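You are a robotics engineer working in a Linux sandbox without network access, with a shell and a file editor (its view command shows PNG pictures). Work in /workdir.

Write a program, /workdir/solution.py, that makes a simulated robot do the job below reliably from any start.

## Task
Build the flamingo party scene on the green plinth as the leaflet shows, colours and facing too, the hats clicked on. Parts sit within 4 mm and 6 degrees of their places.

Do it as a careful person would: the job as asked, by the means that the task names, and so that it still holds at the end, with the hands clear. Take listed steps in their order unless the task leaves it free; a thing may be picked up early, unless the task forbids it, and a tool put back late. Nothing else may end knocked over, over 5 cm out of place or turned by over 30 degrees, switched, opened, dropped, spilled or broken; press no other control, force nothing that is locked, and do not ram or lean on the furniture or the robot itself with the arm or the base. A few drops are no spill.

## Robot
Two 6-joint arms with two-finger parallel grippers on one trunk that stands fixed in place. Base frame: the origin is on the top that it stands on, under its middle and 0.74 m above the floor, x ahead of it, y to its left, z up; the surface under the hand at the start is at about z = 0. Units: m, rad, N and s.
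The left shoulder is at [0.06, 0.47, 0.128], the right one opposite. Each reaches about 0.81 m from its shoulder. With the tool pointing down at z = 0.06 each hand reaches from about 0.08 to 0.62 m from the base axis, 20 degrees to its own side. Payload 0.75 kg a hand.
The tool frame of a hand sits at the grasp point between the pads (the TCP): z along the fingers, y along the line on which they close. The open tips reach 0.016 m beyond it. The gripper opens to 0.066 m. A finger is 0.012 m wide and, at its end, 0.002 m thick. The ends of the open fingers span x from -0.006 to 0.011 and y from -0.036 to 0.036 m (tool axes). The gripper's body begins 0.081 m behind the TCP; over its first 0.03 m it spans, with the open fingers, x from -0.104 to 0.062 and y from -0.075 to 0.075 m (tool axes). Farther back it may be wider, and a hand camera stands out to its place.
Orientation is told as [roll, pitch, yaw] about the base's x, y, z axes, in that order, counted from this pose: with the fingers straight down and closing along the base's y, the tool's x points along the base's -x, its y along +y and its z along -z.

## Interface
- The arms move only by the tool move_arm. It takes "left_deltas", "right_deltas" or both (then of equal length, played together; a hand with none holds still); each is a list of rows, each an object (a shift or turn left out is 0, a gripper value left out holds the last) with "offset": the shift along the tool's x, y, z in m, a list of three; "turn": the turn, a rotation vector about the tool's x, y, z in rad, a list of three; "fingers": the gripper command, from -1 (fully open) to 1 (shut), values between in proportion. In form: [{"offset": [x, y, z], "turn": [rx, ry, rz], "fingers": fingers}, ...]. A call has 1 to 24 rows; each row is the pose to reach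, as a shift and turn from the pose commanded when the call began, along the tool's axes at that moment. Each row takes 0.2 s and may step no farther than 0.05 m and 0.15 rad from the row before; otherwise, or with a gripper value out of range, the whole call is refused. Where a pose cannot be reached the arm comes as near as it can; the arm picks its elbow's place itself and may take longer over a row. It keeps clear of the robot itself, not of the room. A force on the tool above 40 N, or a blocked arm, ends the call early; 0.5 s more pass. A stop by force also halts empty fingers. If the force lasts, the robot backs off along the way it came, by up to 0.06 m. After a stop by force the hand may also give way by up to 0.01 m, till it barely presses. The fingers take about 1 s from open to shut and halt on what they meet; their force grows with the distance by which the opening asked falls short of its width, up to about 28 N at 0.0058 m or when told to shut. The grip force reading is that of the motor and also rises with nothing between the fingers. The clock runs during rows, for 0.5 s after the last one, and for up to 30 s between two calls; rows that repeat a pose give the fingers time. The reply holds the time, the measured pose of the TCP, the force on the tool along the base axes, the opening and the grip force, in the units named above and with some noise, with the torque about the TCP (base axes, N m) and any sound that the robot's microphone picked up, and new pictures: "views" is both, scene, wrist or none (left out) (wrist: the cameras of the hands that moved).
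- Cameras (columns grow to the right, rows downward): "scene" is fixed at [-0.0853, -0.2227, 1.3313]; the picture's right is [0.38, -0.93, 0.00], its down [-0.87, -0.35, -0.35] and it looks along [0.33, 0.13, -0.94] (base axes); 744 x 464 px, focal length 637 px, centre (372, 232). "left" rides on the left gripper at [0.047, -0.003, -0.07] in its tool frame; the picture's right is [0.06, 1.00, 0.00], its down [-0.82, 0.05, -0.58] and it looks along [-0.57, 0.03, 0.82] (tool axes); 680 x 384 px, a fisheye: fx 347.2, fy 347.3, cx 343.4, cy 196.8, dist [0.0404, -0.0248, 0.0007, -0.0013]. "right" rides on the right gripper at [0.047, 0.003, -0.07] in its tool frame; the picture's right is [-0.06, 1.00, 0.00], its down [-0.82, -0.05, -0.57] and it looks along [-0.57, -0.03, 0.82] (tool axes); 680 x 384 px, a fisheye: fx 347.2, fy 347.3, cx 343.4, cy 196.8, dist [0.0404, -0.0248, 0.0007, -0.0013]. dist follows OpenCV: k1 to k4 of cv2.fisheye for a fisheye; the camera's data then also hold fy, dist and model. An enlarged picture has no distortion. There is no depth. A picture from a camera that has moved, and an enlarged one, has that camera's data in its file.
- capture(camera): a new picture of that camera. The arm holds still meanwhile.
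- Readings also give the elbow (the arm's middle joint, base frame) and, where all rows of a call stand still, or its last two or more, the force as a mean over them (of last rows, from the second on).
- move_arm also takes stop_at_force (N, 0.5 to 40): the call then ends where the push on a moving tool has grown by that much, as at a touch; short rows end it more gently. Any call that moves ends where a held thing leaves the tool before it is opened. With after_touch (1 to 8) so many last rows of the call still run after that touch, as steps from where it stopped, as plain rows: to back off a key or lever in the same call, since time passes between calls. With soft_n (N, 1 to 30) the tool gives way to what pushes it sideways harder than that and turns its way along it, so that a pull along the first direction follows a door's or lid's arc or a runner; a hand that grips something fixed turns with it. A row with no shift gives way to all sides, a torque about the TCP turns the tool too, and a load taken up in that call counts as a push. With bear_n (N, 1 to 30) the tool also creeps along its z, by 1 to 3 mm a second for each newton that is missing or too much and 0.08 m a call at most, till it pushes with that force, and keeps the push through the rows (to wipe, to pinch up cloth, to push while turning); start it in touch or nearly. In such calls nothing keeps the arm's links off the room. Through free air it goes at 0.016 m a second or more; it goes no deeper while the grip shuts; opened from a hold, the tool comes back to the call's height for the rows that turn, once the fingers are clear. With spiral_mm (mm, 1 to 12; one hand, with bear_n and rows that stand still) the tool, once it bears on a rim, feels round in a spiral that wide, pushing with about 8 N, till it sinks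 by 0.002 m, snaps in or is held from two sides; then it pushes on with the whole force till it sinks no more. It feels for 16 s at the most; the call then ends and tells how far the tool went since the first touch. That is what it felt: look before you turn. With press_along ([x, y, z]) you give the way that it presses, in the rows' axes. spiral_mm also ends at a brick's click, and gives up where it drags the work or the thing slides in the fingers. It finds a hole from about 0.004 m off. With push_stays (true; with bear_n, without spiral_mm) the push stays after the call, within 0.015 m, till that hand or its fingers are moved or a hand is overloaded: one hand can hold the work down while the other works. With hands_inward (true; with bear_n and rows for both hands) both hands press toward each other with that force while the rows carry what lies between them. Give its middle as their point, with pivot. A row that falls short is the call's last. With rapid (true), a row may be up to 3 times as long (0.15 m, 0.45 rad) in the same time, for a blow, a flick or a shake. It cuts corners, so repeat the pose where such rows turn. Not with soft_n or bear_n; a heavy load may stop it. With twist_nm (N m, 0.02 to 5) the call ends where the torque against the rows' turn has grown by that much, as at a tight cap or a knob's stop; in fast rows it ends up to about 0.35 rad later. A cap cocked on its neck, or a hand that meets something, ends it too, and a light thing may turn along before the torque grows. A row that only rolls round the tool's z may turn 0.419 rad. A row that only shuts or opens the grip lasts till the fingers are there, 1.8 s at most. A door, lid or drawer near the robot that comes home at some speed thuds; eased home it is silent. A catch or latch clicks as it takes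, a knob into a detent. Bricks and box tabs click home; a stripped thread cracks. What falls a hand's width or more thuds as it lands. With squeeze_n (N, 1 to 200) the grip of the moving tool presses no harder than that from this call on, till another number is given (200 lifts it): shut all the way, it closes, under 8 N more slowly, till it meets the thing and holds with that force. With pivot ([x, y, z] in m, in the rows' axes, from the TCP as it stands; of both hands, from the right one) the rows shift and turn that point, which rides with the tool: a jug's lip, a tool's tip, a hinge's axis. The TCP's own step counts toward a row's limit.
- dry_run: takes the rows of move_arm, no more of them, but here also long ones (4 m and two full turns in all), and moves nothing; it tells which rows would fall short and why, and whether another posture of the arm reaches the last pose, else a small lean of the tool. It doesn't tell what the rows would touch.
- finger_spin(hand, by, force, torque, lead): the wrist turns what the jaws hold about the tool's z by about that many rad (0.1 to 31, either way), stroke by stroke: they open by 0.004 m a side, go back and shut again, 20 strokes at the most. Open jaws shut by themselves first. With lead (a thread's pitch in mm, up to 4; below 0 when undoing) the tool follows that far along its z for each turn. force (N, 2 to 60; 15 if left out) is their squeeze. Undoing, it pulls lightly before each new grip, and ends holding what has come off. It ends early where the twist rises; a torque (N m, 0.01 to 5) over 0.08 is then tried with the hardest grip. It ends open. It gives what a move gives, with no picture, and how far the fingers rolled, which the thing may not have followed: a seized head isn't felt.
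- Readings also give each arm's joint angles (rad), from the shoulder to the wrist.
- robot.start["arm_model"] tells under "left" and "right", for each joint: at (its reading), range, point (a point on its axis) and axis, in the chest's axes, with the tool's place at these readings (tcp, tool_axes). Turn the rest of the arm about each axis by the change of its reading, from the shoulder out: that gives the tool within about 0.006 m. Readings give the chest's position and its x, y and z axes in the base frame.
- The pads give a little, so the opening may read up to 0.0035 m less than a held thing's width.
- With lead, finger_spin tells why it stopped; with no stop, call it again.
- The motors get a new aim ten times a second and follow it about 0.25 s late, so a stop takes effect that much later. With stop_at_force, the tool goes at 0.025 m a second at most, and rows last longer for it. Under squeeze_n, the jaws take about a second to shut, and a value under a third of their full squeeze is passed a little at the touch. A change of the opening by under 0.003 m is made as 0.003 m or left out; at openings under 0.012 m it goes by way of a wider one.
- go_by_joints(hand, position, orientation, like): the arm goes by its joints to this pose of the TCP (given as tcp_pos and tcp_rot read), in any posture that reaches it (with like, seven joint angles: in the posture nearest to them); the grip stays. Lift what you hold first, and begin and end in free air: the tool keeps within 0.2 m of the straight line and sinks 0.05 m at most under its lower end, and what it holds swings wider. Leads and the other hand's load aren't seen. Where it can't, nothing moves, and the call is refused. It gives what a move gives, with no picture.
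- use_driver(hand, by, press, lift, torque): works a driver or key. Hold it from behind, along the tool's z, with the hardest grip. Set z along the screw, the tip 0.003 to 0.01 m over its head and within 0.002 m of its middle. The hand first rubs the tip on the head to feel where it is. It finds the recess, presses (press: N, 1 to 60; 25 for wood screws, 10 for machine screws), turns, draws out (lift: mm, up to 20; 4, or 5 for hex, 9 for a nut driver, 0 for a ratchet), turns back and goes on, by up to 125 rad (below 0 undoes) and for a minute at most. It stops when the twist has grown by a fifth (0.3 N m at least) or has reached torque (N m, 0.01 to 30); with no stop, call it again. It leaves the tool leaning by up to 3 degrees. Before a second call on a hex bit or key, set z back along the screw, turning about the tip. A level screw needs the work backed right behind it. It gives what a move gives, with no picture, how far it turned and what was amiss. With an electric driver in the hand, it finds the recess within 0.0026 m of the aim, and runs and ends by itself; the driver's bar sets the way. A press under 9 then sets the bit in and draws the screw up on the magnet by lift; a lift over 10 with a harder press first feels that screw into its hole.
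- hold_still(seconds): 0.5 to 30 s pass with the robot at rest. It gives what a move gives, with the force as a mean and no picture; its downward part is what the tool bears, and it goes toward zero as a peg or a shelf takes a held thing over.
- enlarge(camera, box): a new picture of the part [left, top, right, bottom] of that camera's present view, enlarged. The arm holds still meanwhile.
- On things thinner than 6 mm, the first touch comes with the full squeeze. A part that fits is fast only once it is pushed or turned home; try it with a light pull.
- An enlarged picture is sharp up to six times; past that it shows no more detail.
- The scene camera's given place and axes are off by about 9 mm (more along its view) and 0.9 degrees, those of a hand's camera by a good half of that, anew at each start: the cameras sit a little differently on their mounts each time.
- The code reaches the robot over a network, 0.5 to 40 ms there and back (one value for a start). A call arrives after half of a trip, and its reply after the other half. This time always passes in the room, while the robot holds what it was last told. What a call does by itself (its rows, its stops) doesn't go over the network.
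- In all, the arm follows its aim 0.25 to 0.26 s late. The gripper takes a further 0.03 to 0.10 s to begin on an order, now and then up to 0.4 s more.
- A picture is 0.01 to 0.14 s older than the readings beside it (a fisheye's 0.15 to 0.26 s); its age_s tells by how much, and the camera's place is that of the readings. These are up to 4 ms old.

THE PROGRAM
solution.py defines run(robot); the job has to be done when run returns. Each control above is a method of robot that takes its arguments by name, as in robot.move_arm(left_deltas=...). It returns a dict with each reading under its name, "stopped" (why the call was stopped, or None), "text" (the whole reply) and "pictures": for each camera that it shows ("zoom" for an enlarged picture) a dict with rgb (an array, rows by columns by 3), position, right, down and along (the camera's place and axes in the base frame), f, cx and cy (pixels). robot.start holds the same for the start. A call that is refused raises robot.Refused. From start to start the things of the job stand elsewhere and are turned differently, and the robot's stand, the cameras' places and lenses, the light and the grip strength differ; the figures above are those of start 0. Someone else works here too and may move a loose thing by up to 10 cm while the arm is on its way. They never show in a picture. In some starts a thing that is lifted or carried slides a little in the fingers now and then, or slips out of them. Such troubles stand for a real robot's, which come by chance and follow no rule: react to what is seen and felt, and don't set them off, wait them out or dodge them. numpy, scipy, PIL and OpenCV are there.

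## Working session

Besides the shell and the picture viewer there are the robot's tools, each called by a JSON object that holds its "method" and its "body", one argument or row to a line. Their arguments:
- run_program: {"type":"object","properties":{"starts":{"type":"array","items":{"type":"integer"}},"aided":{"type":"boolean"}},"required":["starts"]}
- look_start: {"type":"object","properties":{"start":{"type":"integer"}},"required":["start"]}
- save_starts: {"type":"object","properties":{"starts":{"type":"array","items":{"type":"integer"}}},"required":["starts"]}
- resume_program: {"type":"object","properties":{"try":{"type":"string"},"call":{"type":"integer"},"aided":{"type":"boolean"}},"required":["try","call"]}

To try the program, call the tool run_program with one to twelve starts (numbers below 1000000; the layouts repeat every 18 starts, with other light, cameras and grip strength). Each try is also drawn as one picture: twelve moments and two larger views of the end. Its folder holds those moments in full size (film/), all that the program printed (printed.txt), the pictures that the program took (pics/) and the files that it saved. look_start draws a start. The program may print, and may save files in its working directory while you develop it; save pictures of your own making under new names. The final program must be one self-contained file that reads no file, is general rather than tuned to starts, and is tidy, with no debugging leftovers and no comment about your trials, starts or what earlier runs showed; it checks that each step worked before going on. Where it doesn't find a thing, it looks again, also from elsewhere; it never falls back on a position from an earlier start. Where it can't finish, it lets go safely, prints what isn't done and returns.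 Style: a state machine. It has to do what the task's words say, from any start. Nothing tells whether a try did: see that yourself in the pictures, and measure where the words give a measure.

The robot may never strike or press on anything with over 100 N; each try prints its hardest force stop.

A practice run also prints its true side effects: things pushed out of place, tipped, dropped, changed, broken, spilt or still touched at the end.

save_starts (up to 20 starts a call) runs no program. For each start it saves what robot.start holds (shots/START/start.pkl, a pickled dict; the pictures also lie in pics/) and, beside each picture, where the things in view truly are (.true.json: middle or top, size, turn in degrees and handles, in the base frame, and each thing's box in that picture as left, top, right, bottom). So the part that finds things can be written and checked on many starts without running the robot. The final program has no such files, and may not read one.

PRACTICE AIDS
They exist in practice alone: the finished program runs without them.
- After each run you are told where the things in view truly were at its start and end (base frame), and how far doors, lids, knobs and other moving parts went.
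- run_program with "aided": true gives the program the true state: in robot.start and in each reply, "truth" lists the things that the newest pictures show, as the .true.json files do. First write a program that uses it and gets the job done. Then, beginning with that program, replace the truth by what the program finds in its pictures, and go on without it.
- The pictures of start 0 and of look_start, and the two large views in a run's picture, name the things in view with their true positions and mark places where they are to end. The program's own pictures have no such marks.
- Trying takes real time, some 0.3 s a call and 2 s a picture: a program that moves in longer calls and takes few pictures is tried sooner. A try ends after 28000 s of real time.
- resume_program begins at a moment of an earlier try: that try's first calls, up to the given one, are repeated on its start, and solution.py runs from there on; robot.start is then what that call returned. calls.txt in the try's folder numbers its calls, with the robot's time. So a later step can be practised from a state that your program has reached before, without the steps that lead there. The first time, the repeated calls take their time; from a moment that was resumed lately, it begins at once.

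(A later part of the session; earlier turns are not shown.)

```bash
cd /workdir && cat src/k_job.py
```

```text
# -------------------------------------------------------- the state machine

# The first look round, for the left hand (mirrored for the right): the point of the table looked at,
# azimuth and elevation of the line of sight, its length, and the camera's roll.
SURVEY = [(0.31, 0.0, -75, 50, 0.30, 0), (0.31, 0.0, -50, 70, 0.3, -70), (0.31, 0.0, -30, 65, 0.30, 0),
          (0.31, 0.0, -50, 70, 0.3, 60), (0.31, 0.0, -5, 55, 0.28, 0), (0.42, 0.1, -10, 70, 0.3, 0),
          (0.42, 0.2, 0, 50, 0.33, 0), (0.42, 0.33, 25, 60, 0.3, 0), (0.42, 0.36, -30, 75, 0.3, 0),
          (0.42, 0.2, -40, 70, 0.3, 0), (0.2, 0.12, -60, 75, 0.33, 0), (0.17, 0.1, -120, 65, 0.33, 0),
          (0.15, 0.22, -115, 75, 0.33, 0), (0.2, 0.33, -90, 70, 0.33, 0), (0.22, 0.4, -40, 85, 0.33, 0),
          (0.26, 0.46, 15, 70, 0.33, 0)]


# Where a lost part is looked for.
SEARCH = np.c_[(*combinations((0.13, 0.29, 0.45), (-0.36, -0.18, 0, 0.18, 0.34)), np.full(15, 0.02))]
PATIENCE = 8    # setbacks with one part before it is left undone
HOVER = 12 * MM


def cube(middle, half):
    return middle + half * np.r_[np.eye(3), -np.eye(3)]


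class Job:
    """Each state is a method that does its step, checks it, and returns the next state."""

    def __init__(self, robot):
        self.arms = [Arm(robot, side) for side in SHOULDERS]
        self.arms[0].other, self.arms[1].other = self.arms[::-1]
        self.scene = self.part = self.grip = self.landing = None
        self.place = None       # where the part is to be put down, if not in its seat
        self.way = None         # the joint angles on the last stretch to the part
        self.holding = False
        self.views = []
        self.shunned = []       # the camera's places before setbacks
        self.setbacks = 0
        self.inspected = False
        self.finishing = 0      # tries at ending safely

    # ---- helpers

    def loaded_hand(self):
        return self.grip.hand(self.scene.obstacles(self.part), self.part.shape)

    def park(self, *arms):
        for arm in sorted(arms, key=lambda arm: -arm.tool[2, 3]):
            if np.abs(arm.q - rest_joints(arm)).max() > 0.1:
                Hand(arm, self.scene.obstacles(), arm.opening).go(rest_joints(arm))
            if arm.opening < OPEN - 3 * MM:
                arm.grip(OPEN)

    def nearest_arm(self, point):
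        return min(self.arms, key=lambda arm: norm(SHOULDERS[arm.side] - point))

    def look_at(self, arm, sights, elevations, distances, frame_points=None, unknown=np.zeros((0, 16))):
        """Views of the sights from two sides, enlarged to the frame's points if there are any."""
        hand, views = Hand(arm, np.r_[self.scene.obstacles(), unknown]), []
        screens = self.scene.obstacles(self.part)
        for q in viewpoints(arm, hand.obstacles, sights, screens, elevations, distances, self.shunned[-4:]):
            hand.go(q, hold=3)
            views.append(arm.look() if frame_points is None else arm.zoom(frame_points))
        return views

    def look_from_above(self, arm, target, clearance):
        """Views of a stretch of table, with the hand kept over whatever may stand there."""
        return self.look_at(arm, cube(target * [1, 1, 0] + 0.04 * Z, 0.02), (65, 50, 80),
                            max(0.22, clearance + 0.1) + np.array([0, 0.06, 0.12]),
                            unknown=box(pose(0.45 * X), (0.22, 0.6, clearance)))

    def check_hold(self):
        """Follows the held part with the hand, and makes sure that it is still there."""
        self.part.T = self.grip.arm.tool @ inv(self.grip.G)
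        if not 0.3 * self.grip.width < self.grip.arm.opening < self.grip.opening - 2 * MM:
            self.holding = False
            raise Setback(f"the {self.part} is not in the hand")

    def withdraw(self, hand, rise=0.0):
        arm = hand.arm
        way = hand.way_out(arm.tool, rise)
        if way is None:
            way = arm.joints_for(shifted(arm.tool, np.outer(np.arange(0, 0.041, 0.008), Z)))
            way = way[joint_room(way - arm.offsets) > -0.05]
        if len(way):
            arm.follow(way, pace=0.5)

    def let_go(self):
        arm = self.grip.arm
        arm.follow(arm.q)
        arm.grip(self.grip.opening)
        self.holding = False
        self.withdraw(self.grip.hand(self.scene.obstacles()))

    def hover_over(self, poses, height):
        """Carries the part to that height over the easiest of the poses that there is room for."""
        hand, grip, arm = self.loaded_hand(), self.grip, self.grip.arm
        targets = shifted(poses @ grip.G, height * Z)
        apart = norm(to_twist(inv(targets) @ arm.tool) / np.repeat([0.03, 0.3], 3), axis=1)
        if apart.min() < 1 and len(grip.easiest(poses[[apart.argmin()]], hand.obstacles)):
            arm.follow(*arm.joints_for(shifted(targets[apart.argmin()], [8 * MM * Z, 0 * Z])), hold=2)
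            return True
        self.park(arm.other)
        if hand.room(arm.q)[0] < FREE / 2:
            self.withdraw(hand, LIFT - HOVER)
        for T in grip.easiest(poses, hand.obstacles)[:5]:
            way = hand.way_out(shifted(T @ grip.G, height * Z), LIFT - HOVER)
            route = way is not None and hand.route(arm.q, way[-1])
            if route:
                arm.follow(*route, way[::-1], hold=2)
                return True
        return False

    def seat_points(self):
        """Points round the part and its seat, for a picture of both."""
        return np.r_[apply(self.part.T, self.part.shape.corners.clip(None, 0.12)),
                     cube(self.scene.mouth(self.part)[:3, 3], 0.035)]

    def seen_in_seat(self):
        """Whether the other hand's camera shows the part in its seat."""
        part, scene = self.part, self.scene
        self.views = [self.grip.arm.other.zoom(self.seat_points())]
        scene.register(self.views)
        seats = seated_poses(scene.goal(part), part.shape)
        seat = seats[(seats[:, :3, 0] @ part.T[:3, 0]).argmax()]
        fit = fit_outline(part, seat, self.views, scene.obstacles(part), (5, 3, 1.5, 1), (2 * MM, 0.04))
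        log("sits", str(part), float(fit.support), 1000 * to_twist(inv(seat) @ fit.T))
        sight = unit(seat[:3, 3] - self.views[0].eye)
        T = shifted(fit.T, sight * (sight @ (seat - fit.T)[:3, 3]))     # one view tells little about the distance
        if fit.support > 0.3 and scene.in_seat(part, T):
            part.T = T
            return True
        return False

    # ---- states

    def survey(self):
        """Looks round with both hands, calibrates them on the plinth and finds the things."""
        views = []
        for arm in self.arms:
            arm.follow(rest_joints(arm))
        for arm in self.arms[::-1]:
            mirror = np.sign(SHOULDERS[arm.side][1])
            for x, y, azimuth, elevation, distance, roll in SURVEY:
                target = np.array([x, y * mirror if y else -0.04, 0.02])
                arm.follow(arm.sighting(target, mirror * azimuth * DEG, elevation * DEG, distance, mirror * roll * DEG),
                           hold=2)
                views.append(arm.look())
            arm.follow(rest_joints(arm))
        self.scene = Scene(calibrate(self.arms, views), views)
        self.scene.find(self.scene.parts, views)
        self.scene.find_studs(views)
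        return self.choose

    def choose(self):
        """Takes up the next part in the leaflet's order; parts with no known place are looked for first."""
        waiting = [part for part in self.scene.parts if not part.seated and part.setbacks < PATIENCE
                   and (part.bearer is None or part.bearer.setbacks < PATIENCE)]
        missing = [part for part in waiting if part.T is None]
        self.part, self.grip, self.place = (missing + waiting + [None])[0], None, None
        self.views = []
        if not waiting:
            return self.finish if self.inspected else self.inspect
        return self.search if missing else self.locate

    def search(self):
        """Looks for a lost part, first where it was last seen, then farther and farther from there."""
        part, scene = self.part, self.scene
        missing = [other for other in scene.parts if other.T is None]
        clearance = RACK_TOP + max(other.shape.height for other in missing)
        first = scene.plinth[:3, 3] if part.lost_at is None else part.lost_at
        views = []
        for target in [first, *sorted(SEARCH, key=lambda target: norm(target - first))]:
            arm = self.nearest_arm(target)
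            self.park(*self.arms if not views else [arm.other])
            try:
                views += self.look_from_above(arm, target, clearance)
            except Setback:
                continue
            scene.find([other for other in missing if other.T is None], views[-6:])
            if part.T is not None:
                return self.choose
        raise Setback(f"the {part} was not found", PATIENCE / 3)

    def locate(self):
        """Takes a close look at the part."""
        part, scene = self.part, self.scene
        self.park(*self.arms)
        grip, known = direct_grip(scene, part, self.arms, scene.obstacles(part)), part.T
        extent = norm(part.shape.corners - part.shape.heart, axis=1).max() + 0.012
        self.views = self.look_at(grip.arm if grip else self.nearest_arm(part.heart),
                                  apply(part.T, part.shape.mark_points * [0, 1, 1]), (50, 35, 65, 80),
                                  max(0.17, 2.3 * extent) + np.array([0, 0.05, 0.11]), cube(part.heart, extent))
        scene.find([part], self.views)
        if part.T is None:
            part.T = known
            self.park(*self.arms)
            part.lose()
            raise Setback(f"the {part} is not where it was")
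        part.seated = scene.in_seat(part, part.T)
        return self.choose if part.seated else self.plan

    def plan(self):
        """Picks a grip; where none leads to the seat, one to put the part down better."""
        part, scene = self.part, self.scene
        obstacles = scene.obstacles(part)
        self.grip = direct_grip(scene, part, self.arms, obstacles)
        for grip in () if self.grip else any_grips(scene, part, self.arms, obstacles):
            self.place = better_place(scene, part, grip, self.arms)
            if self.place is not None:
                self.grip = grip
                break
        if self.grip is None:
            raise Setback(f"there is no way to take hold of the {part}")
        log("grip", self.grip.arm.side, 1000 * apply(self.grip.G, [0.0025, 0, 0.016])[0], self.grip.G[:3, 2], 1000 * self.grip.opening, float(self.grip.cost), self.place is not None)
        return self.approach

    def approach(self):
        """Brings the hand before the part and lets its own camera see that the part is still there."""
        part, scene, grip = self.part, self.scene, self.grip
        self.park(grip.arm.other)
        hand, planned = grip.hand(scene.obstacles()), part.heart
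        way = hand.way_out(scene.grounded(part) @ grip.G)
        if way is None:
            raise Setback(f"there is no room to reach the {part}")
        grip.arm.grip(grip.opening)
        hand.go(way[-1], hold=3)
        view = grip.arm.zoom(np.r_[apply(part.T, part.shape.corners), cube(part.heart, 0.02)])
        view.play = 0.3 * MM
        self.views.append(view)
        alone = fit_outline(part, part.T, [view], scene.obstacles(part), (4, 2.5, 1.5), (2 * MM, 0.02))
        fit = fit_outline(part, alone.T, self.views, scene.obstacles(part), (3, 2, 1))
        log("approach", float(alone.support), float(fit.support), 1000 * (apply(fit.T, part.shape.heart)[0] - part.heart))
        if alone.support < 0.15:
            raise Setback(f"the {part} is no longer where it was")
        part.T = fit.T if part.shape.turns else shifted(part.T, apply(fit.T, part.shape.heart)[0] - planned)
        tools = grip.arm.tool_at(way[::-1])
        self.way = grip.arm.joints_for(shifted(tools, (scene.grounded(part) @ grip.G - tools[-1])[:3, 3]))
        return self.grasp

    def grasp(self):
        part, grip, arm = self.part, self.grip, self.grip.arm
        arm.follow(self.way, pace=0.4, hold=2)
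        log("grasp error", 1000 * to_twist(inv(part.T @ grip.G) @ arm.tool))
        arm.grip(0)
        log("width", arm.opening, arm.reply[arm.side + "_grasp_force"])
        grip.G = inv(part.T) @ arm.tool
        self.holding, self.landing = True, Landing(grip, part.shape)
        self.check_hold()
        self.withdraw(self.loaded_hand(), LIFT)
        self.check_hold()
        return self.carry if self.place is None else self.put_down

    def put_down(self):
        arm = self.grip.arm
        if not self.hover_over(self.place[None], HOVER):
            self.place = better_place(self.scene, self.part, self.grip, self.arms)
            raise Setback(f"there is no room to put the {self.part} down")
        self.check_hold()
        arm.follow(arm.joints_for(shifted(self.place @ self.grip.G, 1 * MM * Z)), pace=0.1, hold=2)
        self.check_hold()
        self.let_go()
        return self.choose

    def carry(self):
        part, scene = self.part, self.scene
        if not self.hover_over(seated_poses(scene.goal(part), part.shape), part.shape.depth + HOVER):
            if part.shape.turns != 1:
                self.place = better_place(scene, part, self.grip, self.arms)
            raise Setback(f"there is no room to bring the {part} to its seat")
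        self.check_hold()
        return self.measure

    def measure(self):
        """The other hand looks where the seat is, and how the part lies in the fingers."""
        part, scene, grip = self.part, self.scene, self.grip
        ends, body = np.outer((-1, 1), part.shape.span * Y), np.outer((0.15, 0.3), part.shape.height * Z)
        sights = np.r_[apply(scene.mouth(part), ends + 1 * MM * Z), apply(part.T, np.r_[ends, body])]
        self.views = self.look_at(grip.arm.other, sights, (30, 20, 40, 52), (0.16, 0.2, 0.26, 0.33), self.seat_points())
        self.check_hold()
        unsure = 2 - (scene.register_on(part.bearer, self.views) if part.bearer else scene.register(self.views))
        views = [view.carried(grip.arm.tool) for view in self.views]
        fit = fit_in_hand(part, grip.arm.tool, views, scene.obstacles(part))
        change = to_twist(inv(part.T) @ fit.T)
        log("in hand", 1000 * change, float(fit.support), unsure, "plinth", 1000 * scene.plinth[:2, 3], 1000 * scene.plinth[1, 0])
        if fit.support < 0.35:
            raise Setback(f"the {part} could not be made out in the hand", 0.7)
        part.T, grip.G = fit.T, inv(fit.T) @ grip.arm.tool
        if norm(change[3:5]) > 0.07 or norm(change[:3]) > 7 * MM:
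            raise Setback(f"the {part} has moved in the fingers", 0.25)
        if unsure == 2 and grip.setbacks > 0.4:
            return self.find_plinth
        if unsure == 2 or unsure and grip.setbacks < 0.9:
            raise Setback(f"the seat of the {part} was not seen from two sides", 0.5)
        return self.insert

    def find_plinth(self):
        """The hand with the part makes way, and the other one looks where the plinth has got to."""
        arm = self.grip.arm
        self.withdraw(self.loaded_hand(), LIFT)
        self.park(arm.other)
        self.loaded_hand().go(rest_joints(arm))
        self.check_hold()
        found = self.scene.find_plinth(self.look_from_above(arm.other, self.scene.plinth[:3, 3], 0.15))
        raise Setback("the plinth had to be looked for" if found else "the plinth was not found")

    def insert(self):
        part, landing = self.part, self.landing
        mouths = seated_poses(self.scene.mouth(part), part.shape)
        landing.mouth = mouths[(mouths[:, :3, 0] @ part.T[:3, 0]).argmax()]
        if part.shape.turns == 0:
            landing.mouth = pose(mouths[0, :3, 3], frame(mouths[0, :3, 2], part.T[:3, 0]))
        self.grip.arm.heard_snap = False
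        if not landing.touch_down():
            raise Setback(f"the {part} did not find its way in", 0.4)
        home = landing.click_home() if part.bearer else landing.slide_home()
        self.check_hold()
        if not home and not self.seen_in_seat():
            self.withdraw(self.loaded_hand(), LIFT)
            raise Setback(f"the {part} stuck on its way in")
        return self.release

    def release(self):
        self.let_go()
        self.part.seated = self.seen_in_seat()
        if not self.part.seated:
            raise Setback(f"the {self.part} was not seen in its seat")
        return self.choose

    def recover(self):
        """After a setback: goes on with a part that is still held, else lets go and starts afresh."""
        part = self.part
        if self.holding:
            self.check_hold()
            if gaps(self.scene.floors, apply(part.T, part.shape.corners)).min() < 3 * MM:
                self.withdraw(self.loaded_hand(), LIFT)
            take_anew = self.grip.setbacks > 2.5 and part.shape.turns != 1
            if self.place is None and (take_anew or part.setbacks >= PATIENCE):
                self.place = better_place(self.scene, part, self.grip, self.arms)
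            if part.setbacks < PATIENCE + 2:
                return self.carry if self.place is None else self.put_down
        if self.grip:
            self.let_go()
        return self.choose

    def inspect(self):
        """A last look at the whole scene. A part that no longer shows in its seat gets its turn again."""
        scene, views = self.scene, []
        tops = np.vstack([apply(scene.goal(part), (part.shape.height + 3 * MM) * Z)
                          for part in scene.parts if part.bearer is None])
        self.inspected = True
        for arm in self.arms:
            self.park(*self.arms)
            views += self.look_at(arm, tops, (35, 25, 50), (0.26, 0.32), np.r_[tops, apply(scene.plinth, RIMS)])
        scene.register(views)
        for part in (part for part in scene.parts if part.seated):
            score, T = scene.try_pose(part, part.T, views)
            log("inspect", str(part), float(score), 1000 * to_twist(inv(scene.goal(part)) @ T))
            part.seated = score > 0.25 and scene.in_seat(part, T)
        return self.choose

    def finish(self):
        """Lets go of whatever is held, as low as may be, and takes the hands away."""
        self.finishing += 1
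        if self.holding and self.finishing == 1:
            self.place = better_place(self.scene, self.part, self.grip, self.arms)
            if self.place is not None:
                self.put_down()
        if self.holding:
            self.let_go()
        self.park(*self.arms)
        return None

    def after(self, setback):
        """Counts the setback and gives the state to go on with."""
        self.setbacks += setback.weight
        self.shunned += [view.eye for view in self.views[:2]]
        if self.part:
            self.part.setbacks += setback.weight
            self.part.trouble = str(setback)
        if self.grip:
            self.grip.setbacks += setback.weight
        if self.scene is None:
            print(f"The first look round failed: {setback}.")
            return self.survey if self.setbacks < 3 else None
        if self.finishing or self.setbacks > 6 * PATIENCE:
            return self.finish if self.finishing < 3 else None
        return self.recover

    def report(self):
        undone = [part for part in (self.scene.parts if self.scene else kit()) if not part.seated]
        for part in undone:
            print(f"Not done: the {part} is not in its place ({part.trouble}).")
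        if not undone:
            print("The scene is built.")


def run(robot):
    job = Job(robot)
    state = job.survey
    while state:
        try:
            state = state()
        except Setback as setback:
            state = job.after(setback)
        except (ValueError, IndexError, cv2.error) as error:
            state = job.after(Setback(f"a reckoning failed: {error}"))
    job.report()
```

```bash
cd /workdir && cat src/i_planning.py
```

```text
# ---------------------------------------------------------------- planning

FREE = 14 * MM      # the room that a hand keeps in transit
LIFT = 20 * MM      # how far a part goes straight up from where it is taken
FOREARM_RADII = np.array([0.08, 0.05, 0.05, 0.05, 0.05])
RANDOM = np.random.default_rng(0)


@dataclass
class Hand:
    """An arm with its fingers so far open, carrying balls (in the tool frame) past obstacles."""
    arm: Arm
    obstacles: np.ndarray
    opening: float = OPEN
    load: np.ndarray = None

    def gaps(self, q, horizon=0.025):
        """The room around each ball of the hand and the forearm; none where the joints can't go."""
        q = np.atleast_2d(q)
        balls = hand_balls(round(self.opening, 3))
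        room = np.full((len(q), len(balls) + 6), -1.0)
        able = joint_room(q - self.arm.offsets) > 0
        elbow, wrist, tool = forward(self.arm.side, q[able])
        centres = apply(self.arm.base @ tool, balls[:, :3])
        forearm = np.linspace(elbow, wrist, 6, axis=1)[:, :5]
        shoulder, radii = SHOULDERS[self.arm.side], balls[:, 3]
        own = np.c_[off_line(centres[:, -25:-4], wrist[:, None], elbow[:, None]) - radii[-25:-4] - 0.04,
                    off_line(centres[:, ::3], shoulder * [1, 1, 0], shoulder * [1, 1, 0.9]) - radii[::3] - 0.108,
                    off_line(centres[:, -25:], shoulder, elbow[:, None]) - radii[-25:] - 0.066]
        others = gaps(self.arm.other.boxes(), centres, balls[:, 3] + 0.012, horizon)
        room[able] = np.c_[np.minimum(gaps(self.obstacles, centres, balls[:, 3], horizon), others),
                           gaps(np.r_[self.obstacles, self.arm.other.boxes()], forearm, FOREARM_RADII, horizon),
                           np.where(own.min(1, initial=1) > 0, horizon, -1)]
        return room

    def load_gaps(self, q, obstacles):
        if self.load is None:
            return np.full(len(q), 1.0)
        return gaps(obstacles, apply(self.arm.tool_at(q), self.load[:, :3]), self.load[:, 3]).min(1)

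    def room(self, q):
        q = np.atleast_2d(q)
        return np.minimum(self.gaps(q).min(1), self.load_gaps(q, np.r_[self.obstacles, self.arm.other.boxes()]))

    def way_out(self, T, rise=0.0):
        """Joint angles from the tool pose straight up by the rise, then straight on into free air."""
        ways, distances = [], np.arange(0, 0.22, 0.008)
        homeward = unit((SHOULDERS[self.arm.side] - T[:3, 3]) * [1, 1, 0])
        for direction in (Z, -T[:3, 2], unit(Z - T[:3, 2]), unit(Z + homeward)):
            shifts = np.outer(np.minimum(distances, rise), Z) + np.outer(np.maximum(distances - rise, 0), direction)
            q = self.arm.joints_for(shifted(T, shifts))
            room, load = self.gaps(q), self.load_gaps(q, self.obstacles)
            hand, fingers = room.min(1), room[:, :FINGER_BALLS].min(1)
            tight = np.minimum(hand, np.where(distances <= rise, 1, load))
            smooth = np.abs(np.diff(q, axis=0, prepend=q[:1])).max(1) < 0.2
            reached = np.logical_and.accumulate(smooth & (tight > np.clip(hand[0], -0.01, 2 * MM) - 1 * MM))
            free = reached & (np.minimum(fingers, load) > FREE + 3 * MM) & (distances > 0.03)
            cost = np.cumsum(np.exp(-tight.clip(0) / (4 * MM)) + 0.03) + 500 * (FREE + 3 * MM - hand).clip(0)
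            ways += [(cost[end], q[:end + 1]) for end in np.flatnonzero(free)]
        return min(ways, key=lambda way: way[0])[1] if ways else None

    def passable(self, a, b):
        count = 3 + int(np.abs(b - a) @ [0.7, 0.7, 0.5, 0.25, 0.3, 0.12] / 0.014)
        room = self.room(np.linspace(a, b, count))
        from_end = np.minimum(np.arange(count), np.arange(count)[::-1])
        return (room > np.minimum(FREE, min(room[0], room[-1]) - 2 * MM + 1.5 * MM * from_end))[1:-1].all()

    def route(self, start, goal):
        """Corners of a free path in joint space, found by lazy search among likely and random stops."""
        if self.passable(start, goal):
            return [goal]
        ends = np.array([start, goal])
        shifts = np.array([Z * h for h in (0.04, 0.09, 0.16)] + [(-0.06, 0, 0.05), (0, 0.06, 0.03), (0, -0.06, 0.03)])[:, None]
        stops = np.vstack([*self.arm.joints_for(shifted(self.arm.tool_at(ends), shifts)), rest_joints(self.arm),
                           *(q + [0, -back, 0, 0, 0, 0] for q in (start, goal, ends.mean(0)) for back in (0.25, 0.6))])
        nodes, verdicts = ends, {(0, 1): False}
        for _ in range(7):
            nodes = np.r_[nodes, stops[self.room(stops) > FREE]]
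            lengths = (np.abs(nodes[:, None] - nodes) * [3, 3, 2, 1, 1, 1]).max(-1) + 0.3
            for _ in range(40):
                for edge in (edge for edge, good in verdicts.items() if not good):
                    lengths[edge] = lengths[edge[::-1]] = np.inf
                before = dijkstra(lengths, indices=1, return_predecessors=True)[1]
                path = [0]
                while before[path[-1]] >= 0:
                    path.append(before[path[-1]])
                if path[-1] != 1:
                    break
                for edge in map(tuple, np.sort(np.c_[path[:-1], path[1:]])):
                    if edge not in verdicts:
                        verdicts[edge] = self.passable(*nodes[list(edge)])
                    if not verdicts[edge]:
                        break
                else:
                    return list(nodes[path[1:]])
            stops = np.r_[nodes[RANDOM.integers(len(nodes), size=12)] + RANDOM.normal(0, 0.25, (12, 6)),
                          np.repeat(ends, 5, 0) + RANDOM.normal(0, 0.12, (10, 6))]
        return None

    def go(self, goal, *then, hold=1):
        route = self.route(self.arm.q, goal)
        if route is None:
            raise Setback(f"the {self.arm.side} arm found no free path")
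        self.arm.follow(*route, *then, hold=hold)


def rest_joints(arm):
    return arm.joints_for(pose(SHOULDERS[arm.side] * [1, 0.9, 0] + [0.17, 0, 0.3], FINGERS_DOWN))


def viewpoints(arm, obstacles, sights, screens, elevations, distances, shunned):
    """Two sets of joint angles from which the hand's camera sees the sights past the screens, from
    different sides and, if it can, away from the shunned places."""
    azimuth, elevation, distance, roll = combinations(np.arange(0, 360, 15) * DEG, np.array(elevations) * DEG,
                                                      distances, (0, -0.7, 0.7))
    q = arm.sighting(sights.mean(0), azimuth, elevation, distance, roll)
    able = np.flatnonzero(joint_room(q - arm.offsets) > 0.05)
    hand = Hand(arm, obstacles)
    able = able[hand.room(q[able]) > FREE + 4 * MM]
    q, rays = q[able], heading(azimuth, -elevation)[able]
    eyes = (arm.tool_at(q) @ arm.mount)[:, None, :3, 3]
    shown = 1 - hidden(np.r_[screens, arm.other.boxes()], eyes, sights + 3 * MM * unit(eyes - sights)).mean(1)
    cost = (6 * (1 - shown) + 4 * distance[able] + 0.3 * np.abs(roll[able]) + np.where(shown < 0.3, 50, 0)
            + 1.5 * np.exp(-(norm(eyes - np.reshape(shunned, (-1, 3)), axis=-1) / 0.05) ** 2).sum(1)
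            + 1.5 * np.abs(elevation[able] - elevations[0] * DEG) + 0.3 * np.exp(-joint_room(q) / 0.2))
    crossing = norm(np.cross(rays[:, None], rays), axis=-1)
    travel = 0.25 * np.abs(q[:, None] - q).max(-1)
    pairs = cost[:, None] + cost + travel + 0.12 * np.abs(q - arm.q).max(-1)[:, None] + 1.2 / (crossing + 0.05)
    for _ in range(6):
        if not len(q) or pairs.min() > 40:
            break
        i, j = np.unravel_index(pairs.argmin(), pairs.shape)
        first = hand.route(arm.q, q[i])
        if first and hand.route(q[i], q[j]):
            return q[i], q[j]
        alike = np.abs(q - q[j if first else i]).max(1) < 0.25
        pairs[alike], pairs[:, alike] = np.inf, np.inf
    raise Setback(f"the {arm.side} hand found nowhere to look from")


@dataclass
class Grip:
    arm: Arm
    G: np.ndarray       # the tool's pose in the part's frame
    width: float
    opening: float
    cost: float = 0.0
    setbacks: float = 0.0

    def hand(self, obstacles, shape=None):
        """The hand with open fingers, or with the part between them."""
        if shape is None:
            return Hand(self.arm, obstacles, self.opening)
        return Hand(self.arm, obstacles, self.width, np.c_[apply(inv(self.G), shape.balls[:, :3]), shape.balls[:, 3]])

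    def works_at(self, T, shape, obstacles, rise=LIFT):
        """Whether the hand can come and go at the part's pose T, both with the part and without it."""
        empty = self.hand(np.r_[obstacles, moved(T, shape.boxes)])
        return (empty.way_out(T @ self.G) is not None
                and self.hand(obstacles, shape).way_out(T @ self.G, rise) is not None)

    def easiest(self, poses, obstacles):
        """Those of the part's poses that the hand can reach, the easiest first."""
        effort = strain(self.hand(obstacles), poses @ self.G)
        return poses[effort.argsort()[:np.isfinite(effort).sum()]]


def strain(hand, T):
    """How awkward each tool pose is; infinite where the hand can't be."""
    q = hand.arm.joints_for(T.reshape(-1, 4, 4))
    room = hand.gaps(q, 0.016)
    spare = np.where(hand_balls(OPEN)[:, 2] > 0, 1.5 * MM, 4 * MM)
    cost = (0.4 * np.exp(-room[:, :len(spare)].clip(0) / spare).sum(1) + 2 * np.exp(-joint_room(q).clip(0) / 0.12)
            + 0.6 * (1 + T[..., 2, 2].ravel()) + 0.15 * np.abs(q[:, 5]) + 1.5 * np.exp((0.45 - q[:, 2]) / 0.3))
    return np.where(room.min(1) > 0, cost, np.inf).reshape(T.shape[:-2])


def seated_poses(goal, shape):
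    turns = shape.turns or 24
    return goal @ turn(2, np.arange(turns) * 2 * np.pi / turns)


def grips(arm, shape, T, obstacles, goal=None, skew=0, spare=7):
    """The ways to hold a part that lies at T; given a goal, only those that can seat it there.
    The fingers come with so many mm to spare, turned askew by so many degrees."""
    found = []
    for spot, width, spin, penalty in shape.holds:
        if skew and (spin is not None or width < 10):
            continue
        spins = np.arange(0, 360, 15) if spin is None else np.array([spin, spin + 180])
        width, tips = width * MM, (13, 10, 8, 6, 4.5, 3) if width > 10 else (13, 7, 4, 2.5)
        spin, tilt, tip = np.meshgrid(spins * DEG, np.arange(-110, 111, 10) * DEG, np.array(tips) * MM, indexing="ij")
        hold = pose(np.r_[0, spot] * MM) @ turn(2, spin)
        reach = pose(axes=FINGERS_DOWN) @ pose((tip - 16 * MM)[..., None] * Z - 2.5 * MM * X)
        G = hold @ turn(0, skew * DEG) @ turn(1, tilt) @ reach
        opening = width + (spare + abs(skew) / 15) * MM
        balls = hand_balls(round(opening if skew else width, 3))
        fits = gaps(shape.boxes, apply(G[0], balls[:, :3]), balls[:, 3], 0.002).min(-1) > -1 * MM
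        level = np.abs((T @ G)[..., 2, 1])
        usable = fits & (level < min(level.min() + 0.3, 0.6)) & ((T @ G)[..., 2, 2] < 0.1)
        hand = Hand(arm, obstacles, opening)
        cost = np.full(spin.shape, np.inf)
        cost[usable] = strain(hand, T @ G[usable])
        cost += 2 * level + 0.25 * (13 - tip / MM) + penalty
        if goal is not None:
            wanted = np.isfinite(cost).any(0)
            seating = seated_poses(goal, shape)[:, None, None] @ G[:1 + (shape.turns == 1), wanted]
            stretched = joint_room(arm.joints_for(shifted(seating, shape.height * Z))) < 0
            cost[:, wanted] += np.min(strain(hand, seating) + stretched, 0)
        found += [Grip(arm, G[i], width, opening, cost[i]) for i in zip(*np.nonzero(np.isfinite(cost)))]
    return found


def workable_grips(scene, part, arms, obstacles, **options):
    """The grips that the hand can reach and leave, the best first. After setbacks, others get their turn."""
    T = scene.grounded(part)
    found = [grip for arm in arms for grip in grips(arm, part.shape, T, obstacles, **options)]
    found.sort(key=lambda grip: grip.cost + RANDOM.normal(0, 0.25 * part.setbacks))
    return (grip for grip in found[:40] if grip.works_at(T, part.shape, obstacles))


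def direct_grip(scene, part, arms, obstacles):
    """The best grip that takes the part from where it is to its seat, or None."""
    seats = seated_poses(scene.goal(part), part.shape)
    return next((grip for grip in workable_grips(scene, part, arms, obstacles, goal=seats[0])
                 for seat in grip.easiest(seats, obstacles)[:2]
                 if grip.works_at(seat, part.shape, obstacles, part.shape.depth + LIFT)), None)


def any_grips(scene, part, arms, obstacles):
    """Grips that can lift the part: plain ones first, then askew, then with little room to spare."""
    for spare, skew in itertools.product((7, 4), (0, 25, -25, 45, -45, 60, -60)):
        yield from itertools.islice(workable_grips(scene, part, arms, obstacles, skew=skew, spare=spare), 2)


def laid_down(shape, G):
    """The part's turn when it rests on the table, under the hand that holds it."""
    if shape.turns == 0:
        down = heading(np.arctan2(G[1, 2], G[0, 2]), (13 if shape.kind == "hat" else -7) * DEG)
    else:
        down = np.sign(G[:3, 2]) * (np.arange(3) == np.abs(G[:3, 2]).argmax())
    return pose(axes=FINGERS_DOWN @ frame(down, G[:3, 0]).T)


def easiest_places(scene, part, grip):
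    """For each way to turn the held part, the roomy place on the bare table that the hand reaches best."""
    T = laid_down(part.shape, grip.G) @ pose(-part.shape.heart)
    x, y = combinations(np.arange(0.12, 0.31, 0.04), np.arange(-0.32, 0.33, 0.04))
    low = apply(T, part.shape.corners)[:, 2].min()
    others = np.r_[scene.surroundings, scene.things(part)]
    for yaw in np.arange(0, 360, 30) * DEG:
        places = shifted(turn(2, yaw) @ T, np.c_[x, y, 0 * x - low])
        balls = apply(places, part.shape.balls[:, :3])
        places = places[gaps(np.r_[scene.floors[1:], others], balls, part.shape.balls[:, 3]).min(1) > 0.025]
        room = gaps(others, places[:, :3, 3], horizon=0.1)
        effort = strain(grip.hand(scene.obstacles(part)), places @ grip.G) - 30 * room
        if np.isfinite(effort).any():
            yield effort.min(), places[effort.argmin()]


def better_place(scene, part, grip, arms):
    """Where to put the part down with this grip so that it is easy to take to its seat; or None."""
    obstacles, trials = scene.obstacles(part), []
    for effort, place in easiest_places(scene, part, grip):
        later = [g.cost for arm in arms for g in grips(arm, part.shape, place, obstacles, scene.goal(part))]
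        trials.append((min(later, default=50) + 0.3 * effort, place))
    places = (place for _, place in sorted(trials, key=lambda trial: trial[0]))
    return next((place for place in places if grip.works_at(place, part.shape, obstacles)), None)
```

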